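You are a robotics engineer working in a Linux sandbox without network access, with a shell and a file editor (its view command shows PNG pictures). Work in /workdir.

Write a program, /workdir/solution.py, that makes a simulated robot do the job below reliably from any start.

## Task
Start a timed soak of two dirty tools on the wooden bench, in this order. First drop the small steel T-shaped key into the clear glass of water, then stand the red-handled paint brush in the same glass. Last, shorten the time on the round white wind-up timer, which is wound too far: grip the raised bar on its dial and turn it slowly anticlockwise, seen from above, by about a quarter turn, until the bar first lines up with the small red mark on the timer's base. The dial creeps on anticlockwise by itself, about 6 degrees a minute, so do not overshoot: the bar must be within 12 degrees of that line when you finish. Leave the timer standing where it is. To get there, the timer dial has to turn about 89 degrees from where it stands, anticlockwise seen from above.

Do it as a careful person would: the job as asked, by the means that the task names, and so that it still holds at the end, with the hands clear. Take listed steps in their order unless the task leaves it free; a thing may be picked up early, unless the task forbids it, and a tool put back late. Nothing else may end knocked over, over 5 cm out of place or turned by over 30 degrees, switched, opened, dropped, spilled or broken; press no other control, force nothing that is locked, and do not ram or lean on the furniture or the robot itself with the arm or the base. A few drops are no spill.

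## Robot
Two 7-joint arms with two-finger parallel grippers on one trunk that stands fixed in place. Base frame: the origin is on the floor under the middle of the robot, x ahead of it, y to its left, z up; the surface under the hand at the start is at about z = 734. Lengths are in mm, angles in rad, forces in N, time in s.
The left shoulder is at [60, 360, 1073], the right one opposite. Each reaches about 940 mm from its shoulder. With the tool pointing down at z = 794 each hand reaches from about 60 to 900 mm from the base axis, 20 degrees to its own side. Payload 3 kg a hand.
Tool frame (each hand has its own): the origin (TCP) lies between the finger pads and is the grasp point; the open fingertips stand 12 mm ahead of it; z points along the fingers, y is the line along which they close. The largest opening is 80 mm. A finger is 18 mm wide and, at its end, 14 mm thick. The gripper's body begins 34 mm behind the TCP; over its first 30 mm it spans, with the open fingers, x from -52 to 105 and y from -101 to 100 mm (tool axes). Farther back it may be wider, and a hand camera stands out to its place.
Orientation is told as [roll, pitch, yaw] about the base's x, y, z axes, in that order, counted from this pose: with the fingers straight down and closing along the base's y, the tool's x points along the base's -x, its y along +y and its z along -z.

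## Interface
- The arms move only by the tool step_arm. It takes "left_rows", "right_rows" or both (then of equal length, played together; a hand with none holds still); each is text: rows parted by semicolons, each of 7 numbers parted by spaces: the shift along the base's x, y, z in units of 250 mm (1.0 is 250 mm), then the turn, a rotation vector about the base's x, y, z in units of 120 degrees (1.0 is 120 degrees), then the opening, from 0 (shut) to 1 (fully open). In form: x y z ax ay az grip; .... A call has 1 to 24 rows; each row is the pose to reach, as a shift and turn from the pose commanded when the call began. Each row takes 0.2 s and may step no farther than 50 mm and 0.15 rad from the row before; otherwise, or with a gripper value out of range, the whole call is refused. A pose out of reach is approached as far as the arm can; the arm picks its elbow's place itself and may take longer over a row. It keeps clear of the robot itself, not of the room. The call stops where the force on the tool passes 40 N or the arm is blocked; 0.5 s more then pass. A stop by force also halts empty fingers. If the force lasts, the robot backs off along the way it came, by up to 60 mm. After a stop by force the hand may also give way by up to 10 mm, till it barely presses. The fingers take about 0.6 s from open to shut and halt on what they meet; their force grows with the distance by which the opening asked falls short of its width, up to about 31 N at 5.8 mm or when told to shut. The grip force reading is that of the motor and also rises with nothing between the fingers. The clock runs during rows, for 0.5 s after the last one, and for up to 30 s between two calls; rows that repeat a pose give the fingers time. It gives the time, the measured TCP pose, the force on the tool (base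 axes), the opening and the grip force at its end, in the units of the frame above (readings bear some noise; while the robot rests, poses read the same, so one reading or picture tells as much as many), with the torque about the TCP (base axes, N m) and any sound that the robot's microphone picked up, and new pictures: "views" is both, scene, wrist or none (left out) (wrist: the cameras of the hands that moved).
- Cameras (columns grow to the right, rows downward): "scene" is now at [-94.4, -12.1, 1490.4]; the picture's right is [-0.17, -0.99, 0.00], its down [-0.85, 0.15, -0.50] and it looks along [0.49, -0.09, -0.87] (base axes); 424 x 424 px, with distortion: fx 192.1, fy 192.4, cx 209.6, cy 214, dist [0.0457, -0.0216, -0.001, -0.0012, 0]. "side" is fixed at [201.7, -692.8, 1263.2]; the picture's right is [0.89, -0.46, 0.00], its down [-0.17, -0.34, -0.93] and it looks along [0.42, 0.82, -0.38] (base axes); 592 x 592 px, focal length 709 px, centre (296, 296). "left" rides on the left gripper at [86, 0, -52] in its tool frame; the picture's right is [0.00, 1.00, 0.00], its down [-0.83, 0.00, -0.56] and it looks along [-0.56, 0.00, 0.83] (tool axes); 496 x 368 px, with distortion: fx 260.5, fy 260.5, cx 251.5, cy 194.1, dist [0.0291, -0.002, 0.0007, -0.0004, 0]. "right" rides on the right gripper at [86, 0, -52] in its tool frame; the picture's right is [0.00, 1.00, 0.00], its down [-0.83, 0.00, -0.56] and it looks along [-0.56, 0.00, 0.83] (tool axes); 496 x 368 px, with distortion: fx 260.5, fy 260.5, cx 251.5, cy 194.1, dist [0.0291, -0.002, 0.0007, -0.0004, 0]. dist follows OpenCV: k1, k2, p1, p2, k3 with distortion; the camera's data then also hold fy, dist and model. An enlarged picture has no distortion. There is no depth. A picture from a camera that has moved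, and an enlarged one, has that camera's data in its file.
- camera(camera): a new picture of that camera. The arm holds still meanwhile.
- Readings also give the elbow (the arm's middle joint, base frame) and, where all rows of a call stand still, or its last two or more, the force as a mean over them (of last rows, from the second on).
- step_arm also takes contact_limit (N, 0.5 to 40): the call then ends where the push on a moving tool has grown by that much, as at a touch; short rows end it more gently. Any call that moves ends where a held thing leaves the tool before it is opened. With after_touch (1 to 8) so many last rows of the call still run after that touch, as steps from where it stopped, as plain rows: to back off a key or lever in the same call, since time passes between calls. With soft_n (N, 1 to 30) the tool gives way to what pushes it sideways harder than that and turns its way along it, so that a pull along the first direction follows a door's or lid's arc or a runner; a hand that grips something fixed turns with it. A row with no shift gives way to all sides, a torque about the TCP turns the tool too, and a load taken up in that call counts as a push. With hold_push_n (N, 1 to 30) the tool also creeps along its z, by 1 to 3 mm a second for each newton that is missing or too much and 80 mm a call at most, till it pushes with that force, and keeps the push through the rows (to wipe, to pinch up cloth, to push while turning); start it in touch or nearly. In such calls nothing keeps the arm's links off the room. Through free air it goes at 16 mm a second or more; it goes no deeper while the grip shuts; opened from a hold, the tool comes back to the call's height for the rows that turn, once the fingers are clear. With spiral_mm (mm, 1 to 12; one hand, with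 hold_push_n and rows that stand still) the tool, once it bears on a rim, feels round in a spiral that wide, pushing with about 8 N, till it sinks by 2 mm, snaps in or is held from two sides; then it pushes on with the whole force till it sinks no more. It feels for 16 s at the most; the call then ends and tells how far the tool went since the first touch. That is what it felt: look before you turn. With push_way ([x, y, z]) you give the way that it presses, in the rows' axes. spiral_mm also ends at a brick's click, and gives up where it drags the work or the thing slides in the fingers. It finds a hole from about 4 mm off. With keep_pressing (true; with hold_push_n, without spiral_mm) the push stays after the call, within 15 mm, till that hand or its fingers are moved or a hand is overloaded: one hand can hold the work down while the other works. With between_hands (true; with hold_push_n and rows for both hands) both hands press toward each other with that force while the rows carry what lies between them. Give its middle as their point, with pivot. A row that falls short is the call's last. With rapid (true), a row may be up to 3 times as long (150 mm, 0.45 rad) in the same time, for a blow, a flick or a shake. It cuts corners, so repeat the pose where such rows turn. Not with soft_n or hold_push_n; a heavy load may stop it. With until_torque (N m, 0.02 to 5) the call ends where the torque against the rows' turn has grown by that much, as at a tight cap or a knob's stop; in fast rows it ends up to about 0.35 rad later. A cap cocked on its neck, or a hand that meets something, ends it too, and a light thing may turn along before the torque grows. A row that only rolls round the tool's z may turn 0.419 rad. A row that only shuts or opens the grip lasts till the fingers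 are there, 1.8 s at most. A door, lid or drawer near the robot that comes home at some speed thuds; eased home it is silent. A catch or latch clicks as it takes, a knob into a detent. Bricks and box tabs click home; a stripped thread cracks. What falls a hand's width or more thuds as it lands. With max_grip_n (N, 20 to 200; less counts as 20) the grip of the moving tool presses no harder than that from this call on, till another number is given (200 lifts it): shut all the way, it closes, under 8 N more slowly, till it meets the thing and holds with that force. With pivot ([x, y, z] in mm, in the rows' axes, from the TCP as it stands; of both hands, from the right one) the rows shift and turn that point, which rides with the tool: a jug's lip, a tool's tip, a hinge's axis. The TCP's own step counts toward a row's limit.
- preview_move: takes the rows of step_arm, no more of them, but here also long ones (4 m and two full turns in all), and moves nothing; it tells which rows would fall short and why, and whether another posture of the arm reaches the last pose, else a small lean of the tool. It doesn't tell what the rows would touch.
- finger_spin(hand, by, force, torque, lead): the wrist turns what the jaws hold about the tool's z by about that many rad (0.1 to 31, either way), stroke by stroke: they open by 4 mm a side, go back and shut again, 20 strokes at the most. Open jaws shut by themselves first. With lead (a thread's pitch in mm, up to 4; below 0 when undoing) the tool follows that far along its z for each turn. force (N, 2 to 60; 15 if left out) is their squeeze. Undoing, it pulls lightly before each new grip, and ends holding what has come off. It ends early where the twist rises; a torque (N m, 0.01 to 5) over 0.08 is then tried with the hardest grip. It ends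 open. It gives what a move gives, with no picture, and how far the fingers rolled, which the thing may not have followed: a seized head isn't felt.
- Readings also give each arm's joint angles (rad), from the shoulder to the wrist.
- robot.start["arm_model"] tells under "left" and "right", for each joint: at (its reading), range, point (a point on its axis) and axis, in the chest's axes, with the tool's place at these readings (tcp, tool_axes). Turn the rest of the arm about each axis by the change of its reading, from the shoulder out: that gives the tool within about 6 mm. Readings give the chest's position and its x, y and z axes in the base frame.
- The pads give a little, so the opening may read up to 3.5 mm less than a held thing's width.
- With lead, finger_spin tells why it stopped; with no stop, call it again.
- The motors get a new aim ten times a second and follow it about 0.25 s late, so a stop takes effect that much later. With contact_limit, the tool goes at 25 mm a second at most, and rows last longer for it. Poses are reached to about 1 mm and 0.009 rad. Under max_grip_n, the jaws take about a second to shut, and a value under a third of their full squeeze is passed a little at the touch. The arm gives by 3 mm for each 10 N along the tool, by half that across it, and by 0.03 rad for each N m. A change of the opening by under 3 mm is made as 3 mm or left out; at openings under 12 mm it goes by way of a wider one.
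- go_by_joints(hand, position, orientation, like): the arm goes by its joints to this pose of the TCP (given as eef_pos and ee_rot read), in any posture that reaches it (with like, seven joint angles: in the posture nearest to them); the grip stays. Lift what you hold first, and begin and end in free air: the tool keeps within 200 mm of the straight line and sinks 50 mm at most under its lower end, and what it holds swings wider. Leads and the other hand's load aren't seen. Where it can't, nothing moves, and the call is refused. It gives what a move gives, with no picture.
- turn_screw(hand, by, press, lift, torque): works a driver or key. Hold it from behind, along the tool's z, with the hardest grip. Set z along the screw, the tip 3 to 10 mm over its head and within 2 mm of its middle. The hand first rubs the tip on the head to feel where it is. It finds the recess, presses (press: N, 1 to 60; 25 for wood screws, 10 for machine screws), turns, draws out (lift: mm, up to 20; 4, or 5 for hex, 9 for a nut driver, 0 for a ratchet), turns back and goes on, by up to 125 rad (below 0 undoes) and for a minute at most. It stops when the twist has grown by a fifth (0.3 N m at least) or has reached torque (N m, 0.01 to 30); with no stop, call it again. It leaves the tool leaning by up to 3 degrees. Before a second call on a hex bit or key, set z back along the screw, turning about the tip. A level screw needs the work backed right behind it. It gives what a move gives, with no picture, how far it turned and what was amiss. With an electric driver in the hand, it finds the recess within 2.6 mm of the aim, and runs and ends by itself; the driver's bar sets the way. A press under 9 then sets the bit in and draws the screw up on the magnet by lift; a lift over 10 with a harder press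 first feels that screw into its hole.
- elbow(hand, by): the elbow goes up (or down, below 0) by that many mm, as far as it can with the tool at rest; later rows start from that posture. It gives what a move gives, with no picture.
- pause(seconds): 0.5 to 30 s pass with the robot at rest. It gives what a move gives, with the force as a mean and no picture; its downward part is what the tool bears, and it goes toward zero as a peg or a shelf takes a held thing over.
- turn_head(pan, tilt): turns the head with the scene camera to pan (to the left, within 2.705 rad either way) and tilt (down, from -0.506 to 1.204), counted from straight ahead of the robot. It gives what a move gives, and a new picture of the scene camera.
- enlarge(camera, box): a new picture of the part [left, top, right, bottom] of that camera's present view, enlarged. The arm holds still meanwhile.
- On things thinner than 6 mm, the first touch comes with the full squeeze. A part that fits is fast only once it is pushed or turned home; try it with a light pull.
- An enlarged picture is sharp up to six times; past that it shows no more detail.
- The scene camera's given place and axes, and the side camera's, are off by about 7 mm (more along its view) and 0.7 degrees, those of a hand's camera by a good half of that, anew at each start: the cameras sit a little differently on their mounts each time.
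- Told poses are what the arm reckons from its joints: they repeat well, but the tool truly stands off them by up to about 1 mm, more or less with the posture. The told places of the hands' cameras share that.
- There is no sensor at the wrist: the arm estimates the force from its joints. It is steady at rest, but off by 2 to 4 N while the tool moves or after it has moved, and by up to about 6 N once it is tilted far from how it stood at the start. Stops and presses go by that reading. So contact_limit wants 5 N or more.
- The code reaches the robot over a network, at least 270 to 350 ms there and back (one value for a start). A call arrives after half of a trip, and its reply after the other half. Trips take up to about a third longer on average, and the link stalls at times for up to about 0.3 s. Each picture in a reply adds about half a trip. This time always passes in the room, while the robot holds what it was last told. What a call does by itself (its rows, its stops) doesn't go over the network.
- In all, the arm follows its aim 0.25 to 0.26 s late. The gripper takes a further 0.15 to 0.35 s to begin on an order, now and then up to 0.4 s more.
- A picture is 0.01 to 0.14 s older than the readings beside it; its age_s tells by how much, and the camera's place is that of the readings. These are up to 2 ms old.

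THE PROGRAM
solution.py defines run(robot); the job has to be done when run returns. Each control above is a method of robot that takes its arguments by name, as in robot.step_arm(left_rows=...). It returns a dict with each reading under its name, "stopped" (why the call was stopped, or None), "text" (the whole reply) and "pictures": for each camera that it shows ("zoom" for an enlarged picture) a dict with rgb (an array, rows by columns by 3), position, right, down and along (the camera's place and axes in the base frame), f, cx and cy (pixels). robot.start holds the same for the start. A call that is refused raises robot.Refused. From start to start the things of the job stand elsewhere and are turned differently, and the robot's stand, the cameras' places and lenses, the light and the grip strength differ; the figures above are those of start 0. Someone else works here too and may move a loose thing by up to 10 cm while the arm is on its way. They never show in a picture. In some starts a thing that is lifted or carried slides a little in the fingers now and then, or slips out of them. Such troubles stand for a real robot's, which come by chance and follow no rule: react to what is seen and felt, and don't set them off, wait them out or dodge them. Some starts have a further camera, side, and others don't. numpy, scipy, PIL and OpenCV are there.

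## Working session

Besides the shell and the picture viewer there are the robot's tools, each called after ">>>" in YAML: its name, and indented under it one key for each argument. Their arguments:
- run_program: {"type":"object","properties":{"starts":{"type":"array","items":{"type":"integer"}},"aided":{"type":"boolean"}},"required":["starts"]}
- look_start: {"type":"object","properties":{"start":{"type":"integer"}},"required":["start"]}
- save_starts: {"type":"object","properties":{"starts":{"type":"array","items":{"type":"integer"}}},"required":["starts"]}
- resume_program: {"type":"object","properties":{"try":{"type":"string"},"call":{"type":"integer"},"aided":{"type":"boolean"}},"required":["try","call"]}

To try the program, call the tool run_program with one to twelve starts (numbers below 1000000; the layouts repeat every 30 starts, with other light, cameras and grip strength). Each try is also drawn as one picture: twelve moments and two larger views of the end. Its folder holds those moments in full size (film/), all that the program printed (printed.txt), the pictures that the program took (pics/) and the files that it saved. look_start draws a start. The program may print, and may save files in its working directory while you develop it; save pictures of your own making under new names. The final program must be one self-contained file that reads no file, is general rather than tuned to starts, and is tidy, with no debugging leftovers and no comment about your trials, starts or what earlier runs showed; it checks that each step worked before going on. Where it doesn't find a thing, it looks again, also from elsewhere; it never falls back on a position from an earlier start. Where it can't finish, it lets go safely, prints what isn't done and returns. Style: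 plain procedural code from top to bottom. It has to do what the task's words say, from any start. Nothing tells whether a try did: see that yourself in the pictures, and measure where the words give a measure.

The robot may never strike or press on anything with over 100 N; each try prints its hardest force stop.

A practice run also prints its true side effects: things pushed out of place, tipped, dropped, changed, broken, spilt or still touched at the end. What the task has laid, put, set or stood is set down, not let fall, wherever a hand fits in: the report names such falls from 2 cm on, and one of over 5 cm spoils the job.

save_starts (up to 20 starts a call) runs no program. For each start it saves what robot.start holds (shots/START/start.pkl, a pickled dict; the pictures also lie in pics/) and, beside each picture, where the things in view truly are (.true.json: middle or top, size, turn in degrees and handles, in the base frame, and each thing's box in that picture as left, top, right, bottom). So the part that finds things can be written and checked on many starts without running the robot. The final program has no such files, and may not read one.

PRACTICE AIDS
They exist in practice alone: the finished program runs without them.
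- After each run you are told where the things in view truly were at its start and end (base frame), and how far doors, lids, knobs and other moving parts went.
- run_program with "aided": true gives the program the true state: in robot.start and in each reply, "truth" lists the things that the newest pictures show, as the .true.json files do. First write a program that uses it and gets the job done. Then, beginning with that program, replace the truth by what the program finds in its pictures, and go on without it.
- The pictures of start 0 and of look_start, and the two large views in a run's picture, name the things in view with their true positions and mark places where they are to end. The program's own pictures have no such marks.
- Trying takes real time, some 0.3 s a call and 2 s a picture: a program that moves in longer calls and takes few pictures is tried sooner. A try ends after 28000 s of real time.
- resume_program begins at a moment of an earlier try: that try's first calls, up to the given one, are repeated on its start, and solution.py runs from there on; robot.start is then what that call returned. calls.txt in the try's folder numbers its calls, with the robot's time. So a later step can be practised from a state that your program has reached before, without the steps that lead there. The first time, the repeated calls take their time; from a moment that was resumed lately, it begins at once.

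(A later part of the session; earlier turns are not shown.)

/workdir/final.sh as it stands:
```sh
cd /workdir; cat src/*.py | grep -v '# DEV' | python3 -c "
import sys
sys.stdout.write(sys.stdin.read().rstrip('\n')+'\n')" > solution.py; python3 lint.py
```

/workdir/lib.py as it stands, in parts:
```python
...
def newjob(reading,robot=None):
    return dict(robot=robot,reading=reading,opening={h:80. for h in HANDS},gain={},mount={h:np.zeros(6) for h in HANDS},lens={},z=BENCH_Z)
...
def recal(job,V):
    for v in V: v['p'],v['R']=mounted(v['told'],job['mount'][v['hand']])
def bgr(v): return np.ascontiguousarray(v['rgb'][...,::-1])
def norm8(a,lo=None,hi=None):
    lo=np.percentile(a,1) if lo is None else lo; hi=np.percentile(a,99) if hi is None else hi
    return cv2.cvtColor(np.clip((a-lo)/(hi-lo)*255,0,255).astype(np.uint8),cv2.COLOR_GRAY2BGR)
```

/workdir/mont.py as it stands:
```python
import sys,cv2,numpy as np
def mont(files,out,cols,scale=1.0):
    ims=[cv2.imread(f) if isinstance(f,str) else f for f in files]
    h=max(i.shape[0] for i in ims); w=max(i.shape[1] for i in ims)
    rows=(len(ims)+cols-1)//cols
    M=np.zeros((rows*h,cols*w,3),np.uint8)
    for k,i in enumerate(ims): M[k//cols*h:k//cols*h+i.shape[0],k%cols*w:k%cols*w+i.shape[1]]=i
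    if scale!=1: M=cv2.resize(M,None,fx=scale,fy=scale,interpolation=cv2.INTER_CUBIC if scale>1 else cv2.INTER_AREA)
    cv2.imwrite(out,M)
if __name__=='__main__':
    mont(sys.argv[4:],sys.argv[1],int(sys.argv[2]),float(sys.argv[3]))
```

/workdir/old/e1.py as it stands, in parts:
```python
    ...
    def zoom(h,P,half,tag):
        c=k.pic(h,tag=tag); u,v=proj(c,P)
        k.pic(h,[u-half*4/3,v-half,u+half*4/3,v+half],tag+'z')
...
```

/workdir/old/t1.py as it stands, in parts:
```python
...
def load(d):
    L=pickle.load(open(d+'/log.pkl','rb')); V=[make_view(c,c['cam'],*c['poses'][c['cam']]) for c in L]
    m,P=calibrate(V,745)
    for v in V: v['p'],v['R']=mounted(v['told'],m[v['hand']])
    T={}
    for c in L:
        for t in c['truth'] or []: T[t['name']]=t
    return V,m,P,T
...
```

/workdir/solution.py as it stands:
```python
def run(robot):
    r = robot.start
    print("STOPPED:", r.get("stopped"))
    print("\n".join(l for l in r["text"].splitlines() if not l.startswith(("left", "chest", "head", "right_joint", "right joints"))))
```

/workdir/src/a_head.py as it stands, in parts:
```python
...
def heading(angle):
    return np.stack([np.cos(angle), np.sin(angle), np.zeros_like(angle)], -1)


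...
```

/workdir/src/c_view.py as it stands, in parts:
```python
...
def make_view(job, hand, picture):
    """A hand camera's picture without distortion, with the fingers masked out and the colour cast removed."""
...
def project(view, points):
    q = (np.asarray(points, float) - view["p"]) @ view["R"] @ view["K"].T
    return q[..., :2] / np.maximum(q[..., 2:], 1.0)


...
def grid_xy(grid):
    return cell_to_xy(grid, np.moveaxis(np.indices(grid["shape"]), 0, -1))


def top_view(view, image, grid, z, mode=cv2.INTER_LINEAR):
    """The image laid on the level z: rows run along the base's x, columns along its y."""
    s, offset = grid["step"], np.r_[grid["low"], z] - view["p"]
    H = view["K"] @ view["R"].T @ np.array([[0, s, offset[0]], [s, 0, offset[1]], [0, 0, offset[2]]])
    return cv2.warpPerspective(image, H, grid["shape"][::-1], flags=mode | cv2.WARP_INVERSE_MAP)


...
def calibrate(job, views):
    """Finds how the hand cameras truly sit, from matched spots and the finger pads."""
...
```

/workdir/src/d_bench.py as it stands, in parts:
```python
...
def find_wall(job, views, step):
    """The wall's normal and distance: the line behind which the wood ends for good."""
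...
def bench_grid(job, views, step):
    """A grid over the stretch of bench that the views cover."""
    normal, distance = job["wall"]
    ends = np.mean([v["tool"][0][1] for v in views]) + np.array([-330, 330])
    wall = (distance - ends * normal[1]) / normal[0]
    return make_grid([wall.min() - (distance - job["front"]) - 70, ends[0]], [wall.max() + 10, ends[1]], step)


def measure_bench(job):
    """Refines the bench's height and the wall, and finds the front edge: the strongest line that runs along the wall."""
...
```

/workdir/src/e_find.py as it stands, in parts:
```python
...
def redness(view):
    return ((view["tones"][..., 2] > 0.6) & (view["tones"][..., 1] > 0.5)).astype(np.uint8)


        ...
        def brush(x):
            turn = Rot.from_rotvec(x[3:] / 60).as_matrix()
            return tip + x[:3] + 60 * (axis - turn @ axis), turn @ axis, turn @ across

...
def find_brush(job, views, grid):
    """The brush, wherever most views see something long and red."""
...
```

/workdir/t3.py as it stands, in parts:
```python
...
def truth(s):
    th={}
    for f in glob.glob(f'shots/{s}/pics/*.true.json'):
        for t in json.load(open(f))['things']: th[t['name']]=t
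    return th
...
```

>>> resume_program:
  try: "056_start2039"
  call: 55

```text
start 2039: the program ran to its end; ended at 117 s after 0 calls; force stops 0; side effects: brush on the floor; picture: runs/057_start2039/film.png
truly, at the start (base frame, mm): small steel t key middle [709.0, -20.0, 738.0], turned -177.0 degrees; glass tumbler middle [608.0, -22.0, 780.0], turned -92.0 degrees; medium red paint brush middle [641.0, 116.0, 741.0], turned 31.0 degrees; timer dial middle [717.0, -113.0, 763.0], turned to 268.9 degrees (shut 0.0, open 330.0); black webbing strap middle [617.0, 261.0, 743.0], its own corners [[614.0, 134.0, 735.0], [606.0, 294.0, 747.0], [587.0, 318.0, 741.0], [584.0, 141.0, 735.0]], 88% lying open; pale grey light switch middle [627.0, 298.0, 740.0], turned -73.0 degrees; big led bulb middle [720.0, 115.0, 766.0], turned -76.0 degrees; black power adapter middle [651.0, 61.0, 749.0], turned 176.0 degrees; blue bottle opener middle [746.0, 257.0, 736.0], turned -150.0 degrees; red perfume bottle middle [771.0, 329.0, 749.0], turned 35.0 degrees; black aerial middle [570.0, 450.0, 740.0], turned -90.0 degrees; black and red screwdriver middle [661.0, -382.0, 749.0], turned -53.0 degrees; keyboard power slider middle [676.0, -195.0, 751.0], slid to 0.0 (shut 0.0, open 5.0); brown capacitor middle [690.0, -215.0, 757.0], turned -64.0 degrees; grey battery cover middle [790.0, 83.0, 741.0], turned -133.0 degrees; brown capacitor middle [699.0, -211.0, 757.0], turned -63.0 degrees
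truly, at the end (base frame, mm): small steel t key middle [609.0, -23.0, 750.0], turned 162.0 degrees; glass tumbler middle [608.0, -22.0, 780.0], turned -92.0 degrees; medium red paint brush middle [440.0, 199.0, 346.0], turned -115.0 degrees; timer dial middle [717.0, -113.0, 763.0], turned to 257.2 degrees (shut 0.0, open 330.0); black power adapter middle [658.0, 61.0, 749.0], turned 175.0 degrees; big led bulb middle [720.0, 117.0, 765.0], turned -76.0 degrees; black webbing strap middle [616.0, 261.0, 743.0], its own corners [[614.0, 134.0, 735.0], [605.0, 294.0, 747.0], [586.0, 317.0, 740.0], [584.0, 141.0, 735.0]], 88% lying open; grey battery cover middle [790.0, 83.0, 741.0], turned -133.0 degrees; black aerial middle [570.0, 450.0, 740.0], turned -90.0 degrees; round wind-up timer middle [717.0, -113.0, 747.0], turned -63.0 degrees; pale grey light switch middle [627.0, 298.0, 740.0], turned -73.0 degrees; keyboard battery spring middle [680.0, -139.0, 746.0], slid to 2.6 (shut 0.0, open 6.0); blue bottle opener middle [746.0, 258.0, 736.0], turned -152.0 degrees; grey aaa battery middle [691.0, -161.0, 747.0], turned -63.0 degrees; white card insert middle [630.0, 610.0, 763.0], turned -167.0 degrees; keyboard power slider middle [676.0, -195.0, 751.0], slid to 0.0 (shut 0.0, open 5.0)
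truly, parts that move: timer dial turns from 0 (shut) to 330 (open) degrees: 268.9 at the start, 257.2 to 268.9 on the way, 257.2 at the end; keyboard power slider slides from 0 (shut) to 5 (open) mm: 0 at the start, 0 to 0 on the way, 0 at the end; clear case lid turns from 0 (shut) to 150 (open) degrees: -0 at the start, -0 to -0 on the way, -0 at the end; keyboard battery spring slides from 0 (shut) to 6 (open) mm: 2.6 at the start, 2.6 to 2.6 on the way, 2.6 at the end
STOPPED: stopped in row 9 (right hand): the held thing left the tool; the commanded pose is now the measured one
t: 116.6
right_eef_pos: [582.5, 80.9, 985.4]
right_ee_rot: [0.003, 0.173, 0.902]
right_contact_force: [0.0, -0.3, -2.4]
right_torque: [-0.04, 0.06, -0.11]
right_gripper_width: 0.0
right_grip_force: 20.6
right_elbow: [269.0, -222.2, 1282.8]
stopped in row 9 (right hand): the held thing left the tool; the commanded pose is now the measured one
```

```bash
cd /workdir && cp old/final_v6.py solution.py && md5sum solution.py && python3 - <<'E'
import glob
for d in sorted(glob.glob('runs/042_*')+glob.glob('runs/055_*')+glob.glob('runs/056_*')):
    c=[(float(l.split()[1]),l.split()[3]) for l in open(d+'/calls.txt')]
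    du=[0]+[c[i][0]-c[i-1][0] for i in range(1,len(c))]
    s=''
    for i in range(28,len(c)-2):
        if c[i][1]=='step_arm' and 4.9<du[i]<7.3 and c[i-1][1]=='step_arm' and du[i-1]<1.45 and c[i+1][1]=='step_arm' and du[i+1]<2.0: s+=f' T{i+1}'
        if c[i][1]=='enlarge': s+=' z'
        if c[i][1]=='camera' and c[i-1][1]=='camera': s+=' |'
    print(d[5:],len(c),s, '  printed:',open(d+'/printed.txt').read().strip()[:60])
E
cmp runs/056_start2039/solution.py solution.py && cmp runs/042_start1033/solution.py solution.py && echo same
```

```text
41ef9bb669e9648c3b8ea1b7096459b9  solution.py
042_start1033 117  T35 T53 z T72 z z | z T105   printed: 
042_start1034 96  T32 z T51 z z | z T84   printed: 
042_start1038 98  T33 z T53 z z | z T86   printed: 
042_start1040 167  T36 T55 T77 z T97 z z | z T130 z T144 z T158   printed: 
042_start1043 98  T33 z T53 z z | z T86   printed: 
042_start1045 99  T35 z T54 z z | z T87   printed: 
042_start1054 114  T32 z T51 T68 z z | z T102   printed: 
042_start1076 98  T33 z T53 z z | z T86   printed: 
042_start1080 97  T33 z T52 z z | z T85   printed: 
042_start1091 96  T32 z T51 z z | z T84   printed: 
055_start2011 98  T33 z T52 z z | z T86   printed: 
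055_start2012 99  T35 z T54 z z | z T87   printed: 
055_start2013 186  T35 z T142 z z | z T175   printed: 
055_start2015 127  T32 T50 z T69 z z | z T102 z T116   printed: 
055_start2016 97  T32 z T51 z z | z T85   printed: 
055_start2017 98  T33 z T52 z z | z T86   printed: 
055_start2018 96  T32 z T51 z z | z T84   printed: 
055_start2019 101  T36 z T56 z z | z T89   printed: 
055_start2020 126  T36 z T56 z z | z T89 z T103 z T117   printed: 
055_start2022 98  z T53 z z | z T86   printed: 
056_start2025 96  T32 z T51 z z | z T84   printed: 
056_start2026 97  T32 z T51 z z | z T85   printed: 
056_start2027 99  T35 z T54 z z | z T87   printed: 
056_start2029 99  T35 z T54 z z | z T87   printed: 
056_start2031 96  T32 z T51 z z | z T84   printed: 
056_start2032 98  T33 z T53 z z | z T86   printed: 
056_start2034 96  T32 z T51 z z | z T84   printed: 
056_start2037 138  T32 z T51 T68 z z | z T101 z T115 z T129   printed: 
056_start2038 100  T36 z T55 z z | z T88   printed: 
056_start2039 142  T32 z T51   printed: Not done, as the brush was not found: stand the brush in the
same
```

```bash
cd /workdir && sed -n 46,143p runs/055_start2013/calls.txt | awk '{printf "%s:%s%s ", $1, $2, substr($4,1,1)}'; echo; python3 - <<'E'
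import json,glob,cv2,numpy as np
d='/workdir/runs/055_start2013/pics/'
fs=[f for f in sorted(glob.glob(d+'*.json')) if int(f.split('/')[-1][:3])>55]
print([f.split('/')[-1][:-5] for f in fs])
sel=fs[:4]+fs[14:16]+fs[-14:-8]
ims=[]
for f in sel:
    im=cv2.resize(cv2.imread(f[:-4]+'png'),(320,238)); cv2.putText(im,f.split('/')[-1][:-5],(5,20),0,0.6,(0,255,255),2); ims.append(im)
top=np.vstack([np.hstack(ims[i:i+4]) for i in (0,4,8)])
ims=[]
for d in sorted(glob.glob('/workdir/runs/056_*'))[:9]:
    f=sorted(glob.glob(d+'/pics/*zoom.png'))[-1]
    im=cv2.resize(cv2.imread(f),(256,190)); cv2.putText(im,d[-4:],(5,20),0,0.6,(0,255,255),2); ims.append(im)
ims.append(np.zeros_like(ims[0]))
cv2.imwrite('view/chk2013.png',np.vstack([top,np.hstack(ims[:5]),np.hstack(ims[5:])]))
E
grep -n "^def search" -A32 solution.py; grep -n "^def find_brush" -A40 solution.py;  grep -n "^def brush_in_place" -A14 solution.py
```

```text
46:96.4s 47:99.2s 48:99.5e 49:105.4s 50:109.0s 51:109.3c 52:112.5s 53:112.9c 54:116.1s 55:116.4c 56:119.4s 57:119.8c 58:122.8s 59:123.1c 60:126.1s 61:126.5c 62:129.7s 63:133.1s 64:133.5c 65:136.5s 66:136.9c 67:139.9s 68:140.2c 69:143.3s 70:143.6c 71:146.8s 72:147.2c 73:150.5s 74:150.9c 75:156.4s 76:159.2s 77:159.6c 78:162.6s 79:162.9c 80:165.9s 81:166.3c 82:169.2s 83:169.7c 84:173.0s 85:173.3c 86:176.7s 87:177.0c 88:180.4s 89:184.6s 90:185.0c 91:188.2s 92:188.5c 93:191.7s 94:192.0c 95:195.0s 96:195.4c 97:198.4s 98:198.7c 99:201.7s 100:202.0c 101:208.0p 102:212.2s 103:212.5c 104:214.8s 105:215.2c 106:220.4s 107:220.7c 108:222.7s 109:223.1c 110:224.9s 111:225.2c 112:229.6s 113:233.1s 114:233.5c 115:236.7s 116:237.0c 117:240.2s 118:240.6c 119:243.6s 120:244.0c 121:247.0s 122:247.3c 123:250.3s 124:250.7c 125:253.4s 126:257.2s 127:257.6c 128:260.9s 129:261.2c 130:264.4s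 131:264.7c 132:267.8s 133:268.2c 134:271.2s 135:271.5c 136:274.5s 137:274.8c 138:282.2p 139:286.9s 140:288.3s 141:289.4s 142:295.8s 143:297.1s 
['057_right', '062_zoom', '066_left', '069_left', '071_left', '074_left', '076_left', '079_left', '083_right', '085_right', '087_right', '090_right', '092_right', '095_right', '099_left', '101_left', '103_left', '106_left', '108_left', '110_left', '114_right', '116_right', '119_right', '121_right', '123_right', '125_right', '129_right', '132_right', '134_right', '136_right', '138_right', '142_left', '144_left', '146_left', '149_left', '151_left', '153_left', '157_right', '159_right', '161_right', '163_right', '166_right', '168_right', '181_right', '187_left', '191_left', '192_zoom', '195_left', '196_zoom', '200_right', '201_left', '206_zoom', '222_zoom']
860:def search(job, finder, name, left=None):
861-    """Finds a thing in the survey, or round the place that it has left; else in new surveys from there and from either side."""
862-    middle = FIRST_LOOK_Y if left is None else (left[1] + job["glass"][1]) / 2
863-    for shift in (None, 0, 230, -230):
864-        if shift is not None:
865-            survey(job, middle + shift)
866-        views = glance(job, left) if shift is None and left is not None else job["views"]
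867-        grid = bench_grid(job, views, 1.0)
868-        if shift is not None or left is not None:
869-            glass = find_glass(job, views, grid)
870-            if glass is not None:
871-                job["glass"] = glass
872-        found = finder(job, views, grid)
873-        if found is not None:
874-            return found
875-    raise Unfinished(f"the {name} was not found")
876-
877-
878-def locate_glass(job, hand, height):
879-    """Finds the glass again from above with this hand's camera, from other sides and from higher up if need be."""
880-    views = []
881-    for turn, distance in ((0, 150), (0.5, 270), (-1.2, 270), (2.2, 270), (1.2, 270)):
882-        look_at(job, hand, np.r_[job["glass"], job["z"] + GLASS_HEIGHT], turn, np.radians(20), distance, height)
883-        views.append(look(job, hand))
884-        found = find_glass(job, views, make_grid(job["glass"] - 170, job["glass"] + 170, 1.0))
885-        if found is not None:
886-            job["glass"] = found
887-            return
888-    raise Unfinished("the glass was not found")
889-
890-
891-def glass_in_place(job, view):
892-    """Whether the view shows a good part of the rim where it was seen last."""
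629:def find_brush(job, views, grid):
630-    """The brush, wherever most views see something long and red."""
631-    grid = make_grid(grid["low"], cell_to_xy(grid, grid["shape"]), 4.0)
632-    levels = job["z"] + np.arange(2, 190, 4.0)
633-    images = [np.dstack([redness(v), v["mask"] > 0]).astype(np.float32) for v in views]
634-    votes = np.stack([sum(top_view(v, image, grid, z) for v, image in zip(views, images)) for z in levels], 2)
635-    labels, count = ndi.label(votes[..., 0] > np.maximum(2.5, 0.65 * votes[..., 1]), np.ones((3, 3, 3)))
636-    guesses = []
637-    for label in 1 + np.argsort(-np.bincount(labels.ravel(), minlength=2)[1:])[:min(count, 3)]:
638-        cells = np.argwhere(labels == label)
639-        points = np.c_[cell_to_xy(grid, cells[:, :2]), levels[cells[:, 2]]]
640-        axis = np.linalg.svd(points - points.mean(0), full_matrices=False)[2][0]
641-        if np.ptp(points @ axis) > 55:
642-            across = unit(np.cross(UP, axis) + 1e-6)
643-            guesses += [(points.mean(0) - 66 * way * axis, way * axis, way * across) for way in (1, -1)]
644-    return fit_brush(job, views, guesses)
645-
646-
647-def read_dial(job, view, xy):
648-    """From a close view of the timer: its axis, the bar's direction, and the red mark's direction if it shows."""
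649-    xy = find_timer(job, [view], make_grid(xy - 62, xy + 62, 1.0))
650-    if xy is None:
651-        return None
652-    grid = make_grid(xy - 48, xy + 48, 0.25)
653-    grey = top_view(view, np.ascontiguousarray(view["tones"][..., 0]), grid, job["z"] + BAR_TOP)
654-    radius = np.linalg.norm(grid_xy(grid) - xy, axis=2)
655-    dot = (radius < 6) & (grey < np.median(grey[radius < 20]) - 0.7)
656-    if dot.sum() < 40:
657-        return None
658-    centre = cell_to_xy(grid, ndi.center_of_mass(dot))
659-    angles = np.radians(np.arange(0, 180, 0.5))
660-    along, across = np.r_[-15:-3.9:0.5, 4:15.1:0.5], np.arange(-7, 7.1, 0.5)
661-    points = (centre[0] + 1j * centre[1]) + np.exp(1j * angles)[:, None, None] * (along[:, None] + 1j * across)
662-    section = sample(grey, xy_to_cell(grid, np.stack([points.real, points.imag], -1))).mean(1)
663-    bar = angles[(np.diff(section, axis=1) ** 2).sum(1).argmax()]
664-    offsets = grid_xy(grid) - centre
665-    red = top_view(view, redness(view).astype(np.float32), grid, job["z"] + MARK_TOP) > 0.5
666-    labels, _ = ndi.label(red & (np.linalg.norm(offsets, axis=2) < 46))
667-    sizes = np.bincount(labels.ravel(), minlength=2)[1:] * grid["step"] ** 2
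668-    sizes[sizes > 70] = 0
669-    x, y = offsets[labels == 1 + sizes.argmax()].mean(0) if sizes.max() > 5 else (0, 0)
1103:def brush_in_place(job, view, brush):
1104-    """Whether the view shows the handle where it was seen last."""
1105-    seen = fit_brush(job, [view], [brush])
1106-    if seen is None:
1107-        return False
1108-    before, now = [project(view, brush_points(*each)[10:1800:210]) for each in (brush, seen)]
1109-    return np.abs(now - before).max() < 9
1110-
1111-
1112-def take_brush(job, brush, attempt):
1113-    """Picks up the brush near its tip, bristles away from the camera; gives the hand and the brush in tool axes, or None."""
1114-    tip, axis, _ = brush
1115-    map_obstacles(job, (tip + 50 * axis)[:2], brush_points(*brush))
1116-    outline = brush_points(*brush).reshape(-1, 21, 3)[:60:2, [0, -1]].reshape(-1, 3)
1117-    choices = grasp_choices(job, tip, axis, outline, handle_half_width, alongs=[24, 27, 30, 34, 40, 48, 56],
```

View /workdir/view/chk2013.png

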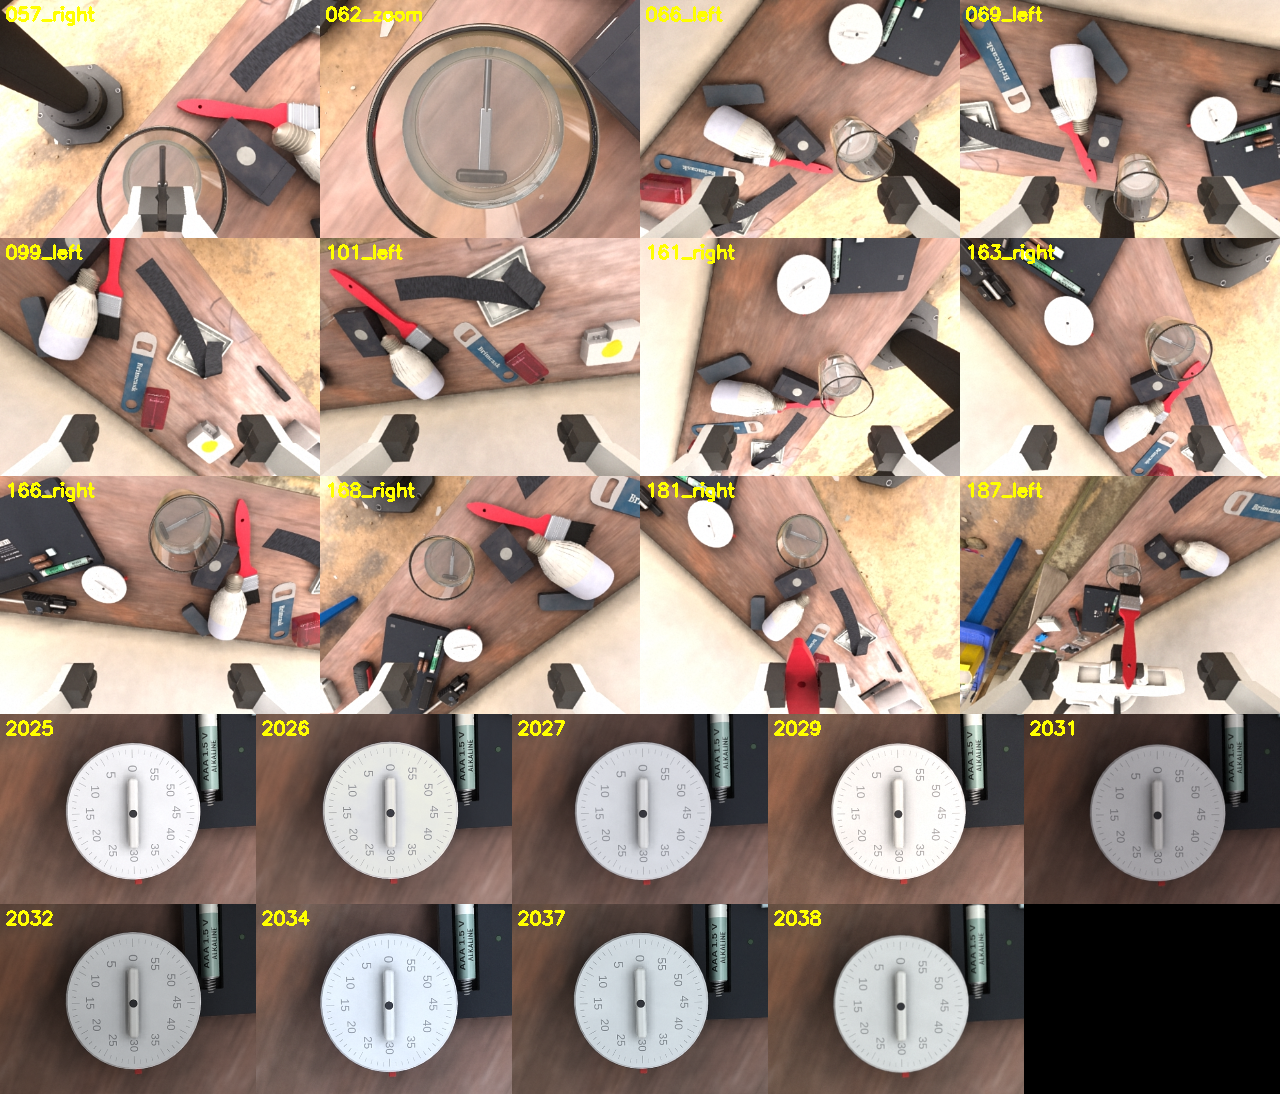

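```bash
cd /workdir && grep -n "^def redness" -A8 solution.py; grep -n "^def fit_brush" -A48 solution.py; cat > y1.py <<'E'
from lib import *
import os
from PIL import Image
def picviews(d, job=None):
    """Views rebuilt from the pictures that a try saved."""
    V=[]
    job=job or newjob({})
    for f in sorted(glob.glob(d+'/pics/*.json')):
        n,c=os.path.basename(f)[:-5].split('_')
        if c not in HANDS: continue
        j=json.load(open(f)); j['rgb']=np.array(Image.open(f[:-4]+'png').convert('RGB'))
        R=np.stack([j['right'],j['down'],j['along']],1); u,_,w=np.linalg.svd(R); R=u@w
        u,_,w=np.linalg.svd(R@CAMERA_AXES.T); A=u@w
        job['reading']={c+'_eef_pos':np.array(j['position'])-A@CAMERA_AT,c+'_ee_rot':Rot.from_matrix(A@FINGERS_DOWN).as_euler('xyz'),c+'_gripper_width':80.}
        v=make_view(job,c,j); v['n']=int(n); V.append(v)
    return job,V
def prepared(d):
    job,V=picviews(d)
    find_wall(job,V[:2],4.0) or find_wall(job,V[2:14],4.0)
    job['views']=V[2:14]; calibrate(job,job['views']); recal(job,V); measure_bench(job)
    return job,V
if __name__=='__main__':
    job,V=prepared(sys.argv[1]); print(job['gain'],job['z'],job['front'])
    vs=job['views']; print(find_brush(job,vs,bench_grid(job,vs,1.0)))
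    ims=[np.hstack([bgr(v),norm8(redness(v).astype(np.float32),0,1)]) for v in (vs[1],vs[5],vs[11])]
    cv2.imwrite('view/y1.png',cv2.resize(np.vstack(ims),None,fx=0.8,fy=0.8))
E
python3 y1.py runs/055_start2013
```

```text
576:def redness(view):
577-    return ((view["tones"][..., 2] > 0.6) & (view["tones"][..., 1] > 0.5)).astype(np.uint8)
578-
579-
580-def handle_half_width(along):
581-    return np.interp(along, *HANDLE_HALF_WIDTH)
582-
583-
584-def handle_errors(views, depths, tip, axis, across):
602:def fit_brush(job, views, guesses):
603-    """The brush (tip of the handle, direction of the bristles, direction of its width) that fits the red best."""
604-    depths = [(ndi.distance_transform_edt(1 - red) - 0.5) * (1 - red) - (ndi.distance_transform_edt(red) - 0.5) * red
605-              for red in map(redness, views)]
606-    best = (0.42, None)
607-    for tip, axis, across in guesses:
608-        def brush(x):
609-            turn = Rot.from_rotvec(x[3:] / 60).as_matrix()
610-            return tip + x[:3] + 60 * (axis - turn @ axis), turn @ axis, turn @ across
611-
612-        def misfit(x, scale):
613-            errors = np.nan_to_num(handle_errors(views, depths, *brush(x)), nan=1).ravel()
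614-            sideways = np.array([x[:3] @ across, x[3:] @ np.cross(axis, across)])
615-            softened = np.sign(errors) * scale * np.sqrt(np.log1p((errors / scale) ** 2))
616-            return np.r_[softened, 0.02 * x, 0.5 * x[3:] @ axis, sideways]
617-
618-        x = np.zeros(6)
619-        for scale in (8, 3, 1):
620-            x = least_squares(misfit, x, args=(scale,), max_nfev=12).x
621-        errors = handle_errors(views, depths, *brush(x))
622-        shares = (np.abs(np.nan_to_num(errors, nan=9)) < 1.5).sum(1) / np.where(np.isnan(errors), 0.25, 1).sum(1)
623-        score = min(shares[:2].mean(), shares[2])
624-        if score > best[0] and (brush(x)[0] + np.outer([0, BRUSH_LENGTH], brush(x)[1]))[:, 2].min() > job["z"] - 10:
625-            best = (score, brush(x))
626-    return best[1]
627-
628-
629-def find_brush(job, views, grid):
630-    """The brush, wherever most views see something long and red."""
631-    grid = make_grid(grid["low"], cell_to_xy(grid, grid["shape"]), 4.0)
632-    levels = job["z"] + np.arange(2, 190, 4.0)
633-    images = [np.dstack([redness(v), v["mask"] > 0]).astype(np.float32) for v in views]
634-    votes = np.stack([sum(top_view(v, image, grid, z) for v, image in zip(views, images)) for z in levels], 2)
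635-    labels, count = ndi.label(votes[..., 0] > np.maximum(2.5, 0.65 * votes[..., 1]), np.ones((3, 3, 3)))
636-    guesses = []
637-    for label in 1 + np.argsort(-np.bincount(labels.ravel(), minlength=2)[1:])[:min(count, 3)]:
638-        cells = np.argwhere(labels == label)
639-        points = np.c_[cell_to_xy(grid, cells[:, :2]), levels[cells[:, 2]]]
640-        axis = np.linalg.svd(points - points.mean(0), full_matrices=False)[2][0]
641-        if np.ptp(points @ axis) > 55:
642-            across = unit(np.cross(UP, axis) + 1e-6)
643-            guesses += [(points.mean(0) - 66 * way * axis, way * axis, way * across) for way in (1, -1)]
644-    return fit_brush(job, views, guesses)
645-
646-
647-def read_dial(job, view, xy):
648-    """From a close view of the timer: its axis, the bar's direction, and the red mark's direction if it shows."""
649-    xy = find_timer(job, [view], make_grid(xy - 62, xy + 62, 1.0))
650-    if xy is None:
{'left': array([0.9, 1. , 1.1]), 'right': array([0.9, 1. , 1.1])} 734.914414583012 489.75
None
```

View /workdir/view/y1.png

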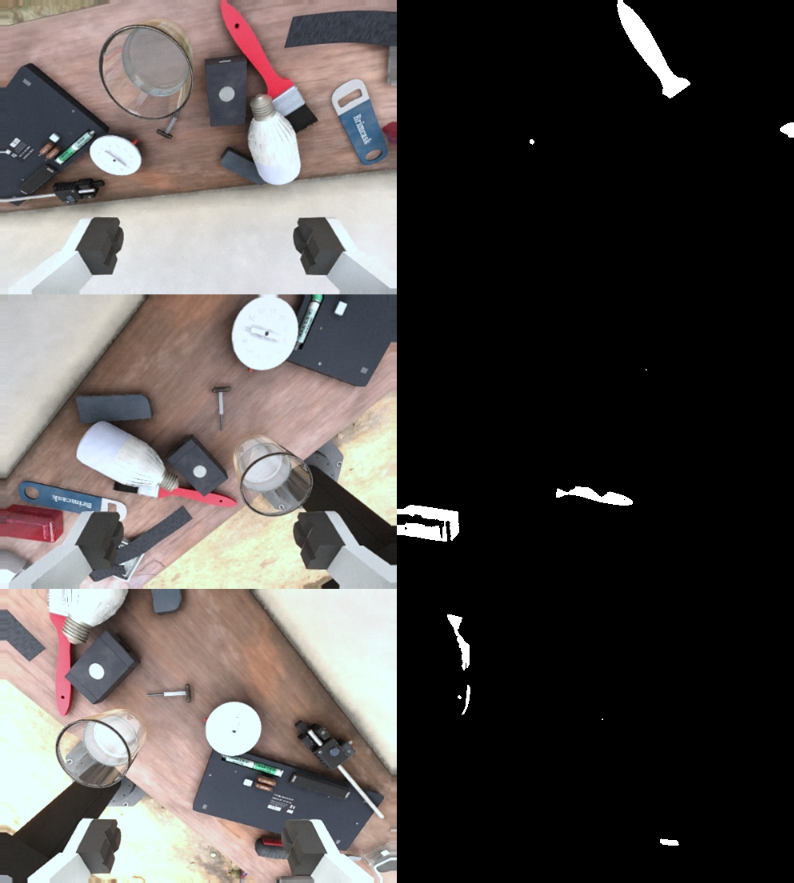

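```bash
cd /workdir && nproc && cat > y2.py <<'E'
from y1 import *
from multiprocessing import Pool
def one(d):
    job,V=prepared(d); vs=job['views']; s=int(d.split('start')[1])
    t=[x for k,x in truth(s).items() if 'brush' in k][0]
    axis=heading(np.radians(t['yaw'])); c=np.array(t['centre'],float); tip=c-98*axis
    pts=np.array([tip+a*axis+UP*3+o*np.cross(UP,axis) for a in range(20,75,3) for o in(-3,0,3)])
    H=[];B=[]
    for v in vs:
        px=project(v,pts); ok=(px[:,0]>2)&(px[:,0]<493)&(px[:,1]>2)&(px[:,1]<365)
        if ok.sum()<30: continue
        T=v['tones'][px[ok,1].round().astype(int),px[ok,0].round().astype(int)]
        T=T[(T[:,3]>0.9)&(T[:,2]>0.33)]
        if len(T)>20: H.append(np.percentile(T[:,:3],15,axis=0).tolist()+[np.percentile(2*T[:,2]-T[:,1],15)])
    g=bench_grid(job,vs,2.0); xy=grid_xy(g); on=(xy[...,0]>job['front']+5)&(xy[...,0]<job['wall'][1]-5)
    for v in vs:
        T=top_view(v,v['tones'],g,job['z']); far=~ndi.binary_dilation(T[...,2]>0.6,iterations=6)
        T=T[on&(T[...,3]>0.99)&far&(np.linalg.norm(xy-c[:2],axis=2)>115)]
        B.append([np.percentile(T[:,2],99.5),np.percentile(2*T[:,2]-T[:,1],99.5)])
    pickle.dump((job,V),open(f'view/prep_{s}.pkl','wb'))
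    H=np.array(H);B=np.array(B)
    return f"{s} handle min: RG {H[:,2].min():.2f} RB {H[:,1].min():.2f} D {H[:,3].min():.2f} bright {H[H[:,2].argmin(),0]:.2f} | bench max: RG {B[:,0].max():.2f} D {B[:,1].max():.2f}"
if __name__=='__main__':
    ds=sorted(glob.glob('runs/042_*')+glob.glob('runs/055_*')+glob.glob('runs/056_*'))
    with Pool(4) as p: print('\n'.join(p.map(one,ds)))
E
OMP_NUM_THREADS=1 timeout 560 python3 y2.py; grep -n "redness" src/*.py
```

```text
2
1033 handle min: RG 0.48 RB 0.36 D 0.61 bright 4.78 | bench max: RG 0.31 D 0.27
1034 handle min: RG 0.47 RB 0.40 D 0.57 bright 4.80 | bench max: RG 0.31 D 0.19
1038 handle min: RG 0.52 RB 0.41 D 0.61 bright 4.77 | bench max: RG 0.31 D 0.19
1040 handle min: RG 0.53 RB 0.43 D 0.64 bright 4.95 | bench max: RG 0.30 D 0.16
1043 handle min: RG 0.53 RB 0.45 D 0.60 bright 4.98 | bench max: RG 0.32 D 0.17
1045 handle min: RG 0.43 RB 0.34 D 0.53 bright 4.96 | bench max: RG 0.31 D 0.17
1054 handle min: RG 0.46 RB 0.45 D 0.47 bright 4.48 | bench max: RG 0.32 D 0.20
1076 handle min: RG 0.50 RB 0.40 D 0.59 bright 4.81 | bench max: RG 0.30 D 0.17
1080 handle min: RG 0.65 RB 0.56 D 0.82 bright 4.59 | bench max: RG 0.52 D 0.59
1091 handle min: RG 0.59 RB 0.47 D 0.64 bright 4.73 | bench max: RG 0.30 D 0.17
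2011 handle min: RG 0.51 RB 0.42 D 0.59 bright 4.83 | bench max: RG 0.32 D 0.21
2012 handle min: RG 0.46 RB 0.37 D 0.57 bright 4.90 | bench max: RG 0.53 D 0.61
2013 handle min: RG 0.39 RB 0.29 D 0.43 bright 5.11 | bench max: RG 0.29 D 0.16
2015 handle min: RG 0.72 RB 0.55 D 0.88 bright 4.68 | bench max: RG 0.49 D 0.57
2016 handle min: RG 0.47 RB 0.43 D 0.53 bright 4.85 | bench max: RG 0.31 D 0.17
2017 handle min: RG 0.48 RB 0.38 D 0.59 bright 4.85 | bench max: RG 0.29 D 0.19
2018 handle min: RG 0.46 RB 0.38 D 0.55 bright 5.01 | bench max: RG 0.32 D 0.18
2019 handle min: RG 0.57 RB 0.45 D 0.59 bright 4.69 | bench max: RG 0.29 D 0.18
2020 handle min: RG 0.57 RB 0.42 D 0.71 bright 4.96 | bench max: RG 0.31 D 0.17
2022 handle min: RG 0.53 RB 0.45 D 0.61 bright 4.99 | bench max: RG 0.31 D 0.18
2025 handle min: RG 0.67 RB 0.52 D 0.82 bright 5.07 | bench max: RG 0.31 D 0.20
2026 handle min: RG 0.50 RB 0.41 D 0.62 bright 4.81 | bench max: RG 0.31 D 0.17
2027 handle min: RG 0.58 RB 0.48 D 0.68 bright 4.84 | bench max: RG 0.31 D 0.17
2029 handle min: RG 0.39 RB 0.34 D 0.49 bright 5.03 | bench max: RG 0.31 D 0.16
2031 handle min: RG 0.46 RB 0.40 D 0.50 bright 4.47 | bench max: RG 0.31 D 0.17
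2032 handle min: RG 0.47 RB 0.43 D 0.50 bright 4.46 | bench max: RG 0.31 D 0.18
2034 handle min: RG 0.51 RB 0.41 D 0.60 bright 4.81 | bench max: RG 0.33 D 0.18
2037 handle min: RG 0.80 RB 0.65 D 0.95 bright 4.85 | bench max: RG 0.52 D 0.55
2038 handle min: RG 0.51 RB 0.39 D 0.65 bright 4.92 | bench max: RG 0.31 D 0.17
2039 handle min: RG 0.43 RB 0.38 D 0.45 bright 4.65 | bench max: RG 0.33 D 0.18
src/e_find.py:94:def redness(view):
src/e_find.py:123:              for red in map(redness, views)]
src/e_find.py:153:    images = [np.dstack([redness(v), v["mask"] > 0]).astype(np.float32) for v in views]
src/e_find.py:185:    red = top_view(view, redness(view).astype(np.float32), grid, job["z"] + MARK_TOP) > 0.5
```

```bash
cd /workdir && cat > y3.py <<'E'
import y1,lib
from y1 import *
from multiprocessing import Pool
G={'SCORES':[]}
exec(compile(lib.SRC.replace("    best = (0.42, None)\n","    best = (0.42, None); SCORES.append(0)\n").replace("        if score > best[0] and (brush(x)","        SCORES[-1]=max(SCORES[-1],score)\n        if score > best[0] and (brush(x)"),'s','exec'),G)
def old(view): return ((view["tones"][..., 2] > 0.6) & (view["tones"][..., 1] > 0.5)).astype(np.uint8)
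def new(view):
    over_blue, over_green = view["tones"][..., 1], view["tones"][..., 2]
    limit = np.clip(0.13 + ndi.maximum_filter(over_green, 7) / 2, 0.37, 0.6)
    return ((over_green > limit) & (over_blue > limit - 0.14) & (over_blue < 2 * over_green - 0.35)).astype(np.uint8)
def one(d):
    s=int(d.split('start')[1]); job,V=pickle.load(open(f'view/prep_{s}.pkl','rb')); vs=job['views']
    t=[x for k,x in truth(s).items() if 'brush' in k][0]; tm=[x for k,x in truth(s).items() if 'dial' in k][0]
    axis=heading(np.radians(t['yaw'])); tip=np.array(t['centre'],float)-98*axis
    zs=[int(os.path.basename(f)[:3]) for f in sorted(glob.glob(d+'/pics/*zoom.json'))]
    pre=[v for v in V if v['n']>zs[0]][0]
    out=f'{s}'
    for f in (old,new):
        G['redness']=f; G['SCORES'].clear()
        b=G['find_brush'](job,vs,bench_grid(job,vs,1.0))
        out+=f" | {G['SCORES'][-1]:.2f}"
        if b is None: out+=' NONE'; continue
        ok=G['brush_in_place'](job,pre,b)
        e=b[0]+40*b[1]-tip-40*axis
        out+=f" a{e@axis:+.1f} c{e@np.cross(UP,axis):+.1f} z{e[2]:+.1f} pre {int(ok)} {G['SCORES'][-1]:.2f}"
        if len(zs)>2:
            fz=d+f'/pics/{zs[-1]:03d}_zoom.'; j=json.load(open(fz+'json')); j['rgb']=np.array(Image.open(fz+'png').convert('RGB'))
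            job['reading']={'right_eef_pos':[0,0,0],'right_ee_rot':[0,0,0],'right_gripper_width':80.}
            r=G['read_dial'](job,make_view(job,'right',j),np.array(tm['centre'][:2],float))
            out+=' mark '+('none' if r is None or r[2] is None else f'{np.degrees(r[2]):.1f}')
    return out
if __name__=='__main__':
    ds=sorted(glob.glob('runs/042_*')+glob.glob('runs/055_*')+glob.glob('runs/056_*'))
    with Pool(2) as p: print('\n'.join(p.map(one,ds)))
E
OMP_NUM_THREADS=1 timeout 570 python3 y3.py
```

```text
1033 | 0.65 a+0.1 c-0.1 z-1.5 pre 1 0.95 mark 119.7 | 0.72 a-0.6 c-0.0 z-0.5 pre 1 0.95 mark 119.7
1034 | 0.60 a-0.1 c-0.5 z+0.8 pre 1 0.95 mark 117.9 | 0.64 a-1.4 c-0.5 z+1.4 pre 1 0.94 mark 118.0
1038 | 0.69 a-0.8 c+0.3 z-0.2 pre 1 0.95 mark 119.2 | 0.71 a-0.8 c+0.3 z+0.5 pre 1 0.95 mark 119.2
1040 | 0.64 a+0.0 c+0.1 z-0.9 pre 1 0.95 mark 118.0 | 0.69 a-0.5 c-0.1 z+0.8 pre 1 0.95 mark 118.0
1043 | 0.70 a-0.7 c-0.7 z-0.1 pre 1 0.97 mark 118.1 | 0.72 a-0.7 c-0.6 z+0.3 pre 1 0.97 mark 118.1
1045 | 0.72 a-0.7 c+0.8 z-1.0 pre 1 0.97 mark 118.9 | 0.73 a-0.7 c+0.7 z-0.1 pre 1 0.97 mark 118.9
1054 | 0.66 a+0.0 c+1.5 z+1.1 pre 1 0.97 mark 118.3 | 0.66 a-0.1 c+1.4 z+1.1 pre 1 0.95 mark 118.3
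1076 | 0.61 a+0.2 c-0.8 z-0.3 pre 1 0.82 mark 118.0 | 0.69 a-1.5 c-0.7 z+0.2 pre 1 0.94 mark 118.1
1080 | 0.78 a-1.3 c+1.1 z-1.5 pre 1 0.94 mark 118.0 | 0.78 a-1.2 c+1.0 z-1.3 pre 1 0.94 mark 118.0
1091 | 0.61 a+1.3 c+0.7 z-1.0 pre 1 0.95 mark 119.4 | 0.67 a-0.2 c+0.6 z+0.5 pre 1 0.95 mark 119.5
2011 | 0.71 a-1.2 c+0.8 z-0.3 pre 1 0.95 mark 118.6 | 0.73 a-1.2 c+0.7 z+0.5 pre 1 0.95 mark 118.6
2012 | 0.67 a+1.0 c+0.1 z-0.0 pre 1 0.95 mark 118.2 | 0.75 a-0.5 c+0.3 z+0.7 pre 1 0.95 mark 118.2
2013 | 0.40 NONE | 0.62 a+0.7 c-0.3 z+1.5 pre 1 0.61 mark 118.4
2015 | 0.74 a-1.1 c+0.2 z+1.5 pre 1 0.94 mark 120.7 | 0.72 a-1.2 c+0.2 z+1.5 pre 1 0.94 mark 120.7
2016 | 0.62 a+0.2 c-0.1 z+0.4 pre 1 0.95 mark 118.2 | 0.67 a-0.4 c-0.2 z+1.2 pre 1 0.95 mark 118.2
2017 | 0.71 a+0.0 c-0.1 z+0.4 pre 1 0.97 mark 118.7 | 0.73 a-1.2 c-0.1 z+0.7 pre 1 0.97 mark 118.7
2018 | 0.69 a+0.3 c+0.2 z+0.2 pre 1 0.94 mark 117.7 | 0.75 a-0.2 c+0.1 z+1.6 pre 1 0.94 mark 117.7
2019 | 0.61 a+0.0 c-1.1 z+1.2 pre 1 0.95 mark 117.9 | 0.71 a-0.9 c-1.0 z+1.6 pre 1 0.95 mark 117.8
2020 | 0.72 a-0.4 c-0.1 z-0.4 pre 1 0.94 mark 117.3 | 0.74 a-0.9 c-0.1 z+0.9 pre 1 0.94 mark 117.3
2022 | 0.72 a-0.4 c+0.5 z-0.5 pre 1 0.97 mark 117.8 | 0.75 a-0.4 c+0.5 z+0.1 pre 1 0.97 mark 117.7
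2025 | 0.70 a+0.3 c+0.1 z+1.1 pre 1 0.92 mark 119.1 | 0.69 a+0.3 c+0.1 z+1.6 pre 1 0.92 mark 119.1
2026 | 0.63 a-0.7 c-0.0 z+0.3 pre 1 0.95 mark 117.4 | 0.76 a-1.0 c-0.0 z+1.5 pre 1 0.94 mark 117.4
2027 | 0.75 a-0.7 c+1.0 z+1.2 pre 1 0.95 mark 117.7 | 0.76 a-0.8 c+1.0 z+1.8 pre 1 0.95 mark 117.7
2029 | 0.61 a-0.1 c+0.1 z+1.9 pre 1 0.95 mark 118.4 | 0.71 a-1.1 c+0.2 z+2.8 pre 1 0.95 mark 118.5
2031 | 0.63 a-0.0 c+0.5 z+1.2 pre 1 0.95 mark 118.5 | 0.66 a-0.5 c+0.6 z+1.0 pre 1 0.94 mark 118.5
2032 | 0.64 a-0.7 c-0.9 z+2.0 pre 1 0.97 mark 118.2 | 0.66 a-1.0 c-0.8 z+2.0 pre 1 0.97 mark 118.2
2034 | 0.73 a-0.7 c+0.8 z-1.2 pre 1 0.95 mark 117.0 | 0.72 a-1.0 c+0.7 z-0.7 pre 1 0.95 mark 117.0
2037 | 0.71 a-0.7 c-0.2 z+1.3 pre 1 0.95 mark 116.9 | 0.72 a-0.6 c-0.3 z+1.3 pre 1 0.95 mark 116.9
2038 | 0.72 a-0.5 c-0.0 z+0.6 pre 1 0.95 mark 118.2 | 0.74 a-0.4 c-0.0 z+1.2 pre 1 0.95 mark 118.1
2039 | 0.68 a-0.4 c+0.2 z-0.3 pre 1 0.95 | 0.73 a-0.6 c+0.2 z+0.9 pre 1 0.95
```

```bash
cd /workdir && python3 - <<'E'
f='src/e_find.py'; s=open(f).read()
old='''def redness(view):
    return ((view["tones"][..., 2] > 0.6) & (view["tones"][..., 1] > 0.5)).astype(np.uint8)
'''
new='''def redness(view):
    """Where the view is red, not orange or brown; the limit sinks where glare makes the red pale."""
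    over_blue, over_green = view["tones"][..., 1], view["tones"][..., 2]
    limit = np.clip(0.13 + ndi.maximum_filter(over_green, 7) / 2, 0.37, 0.6)
    return ((over_green > limit) & (over_blue > limit - 0.14) & (over_blue < 2 * over_green - 0.35)).astype(np.uint8)
'''
assert old in s; open(f,'w').write(s.replace(old,new))
E
sh final.sh; diff old/final_v6.py solution.py; cp solution.py old/final_v7.py; rm -rf old/src_v7; cp -r src old/src_v7; md5sum solution.py
cat > y4.py <<'E'
# held-brush and in-glass views: how much do the old and new red masks differ round the handle?
from y3 import *
for d in sorted(glob.glob('runs/042_*')+glob.glob('runs/055_*')+glob.glob('runs/056_*'))[:-1]:
    s=int(d.split('start')[1]); job,V=pickle.load(open(f'view/prep_{s}.pkl','rb'))
    r=[]
    for v in V[-5:]:
        a,b=old(v)>0,new(v)>0
        r.append(f"{(a&~b).sum()/max(a.sum(),1):.2f}/{(b&~a).sum()/max(a.sum(),1):.2f}")
    print(s,*r)
E
python3 y4.py
```

```text
577c577,580
<     return ((view["tones"][..., 2] > 0.6) & (view["tones"][..., 1] > 0.5)).astype(np.uint8)
---
>     """Where the view is red, not orange or brown; the limit sinks where glare makes the red pale."""
>     over_blue, over_green = view["tones"][..., 1], view["tones"][..., 2]
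>     limit = np.clip(0.13 + ndi.maximum_filter(over_green, 7) / 2, 0.37, 0.6)
>     return ((over_green > limit) & (over_blue > limit - 0.14) & (over_blue < 2 * over_green - 0.35)).astype(np.uint8)
cd3e02d98d39c1cd9f85b145db723434  solution.py
1033 0.00/0.03 0.00/0.38 0.00/0.67 0.00/0.17 0.00/0.52
1034 0.00/0.04 0.00/0.36 0.00/0.59 0.00/0.16 0.00/0.46
1038 0.00/0.03 0.00/0.41 0.00/0.66 0.00/0.17 0.00/0.48
1040 0.00/0.03 0.00/0.38 0.00/0.65 0.00/0.12 0.00/0.42
1043 0.00/0.04 0.00/0.35 0.00/0.61 0.00/0.12 0.00/0.46
1045 0.00/0.03 0.00/0.32 0.00/0.49 0.00/0.14 0.00/0.38
1054 0.00/0.02 0.00/0.27 0.00/0.48 0.00/0.19 0.00/0.41
1076 0.00/0.04 0.00/0.44 0.00/0.66 0.00/0.14 0.00/0.50
1080 0.00/0.03 0.00/0.31 0.00/0.56 0.00/0.19 0.00/0.41
1091 0.00/0.04 0.00/0.32 0.00/0.56 0.00/0.16 0.00/0.36
2011 0.00/0.02 0.00/0.28 0.00/0.47 0.00/0.17 0.00/0.38
2012 0.00/0.02 0.00/0.36 0.00/0.60 0.00/0.21 0.00/0.46
2013 0.00/0.02 0.00/0.29 0.01/0.56 0.00/0.19 0.00/0.42
2015 0.00/0.02 0.00/0.34 0.00/0.52 0.00/0.13 0.00/0.40
2016 0.00/0.03 0.00/0.32 0.00/0.57 0.00/0.19 0.00/0.42
2017 0.00/0.04 0.00/0.35 0.00/0.65 0.00/0.22 0.00/0.42
2018 0.00/0.03 0.00/0.34 0.00/0.62 0.00/0.14 0.00/0.42
2019 0.00/0.03 0.00/0.25 0.00/0.51 0.00/0.25 0.00/0.36
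2020 0.00/0.03 0.00/0.29 0.00/0.54 0.00/0.12 0.00/0.39
2022 0.00/0.04 0.00/0.31 0.00/0.51 0.00/0.20 0.00/0.40
2025 0.00/0.03 0.00/0.27 0.00/0.49 0.00/0.19 0.00/0.37
2026 0.00/0.03 0.00/0.31 0.00/0.56 0.00/0.11 0.00/0.40
2027 0.00/0.03 0.00/0.30 0.00/0.45 0.00/0.20 0.00/0.36
2029 0.00/0.02 0.00/0.29 0.00/0.47 0.00/0.24 0.00/0.34
2031 0.00/0.03 0.00/0.46 0.00/0.66 0.00/0.17 0.00/0.46
2032 0.00/0.03 0.00/0.40 0.00/0.61 0.00/0.18 0.00/0.44
2034 0.00/0.02 0.00/0.27 0.00/0.41 0.00/0.21 0.00/0.35
2037 0.00/0.03 0.00/0.29 0.00/0.57 0.00/0.08 0.00/0.43
2038 0.00/0.03 0.00/0.31 0.00/0.54 0.00/0.22 0.00/0.42
```

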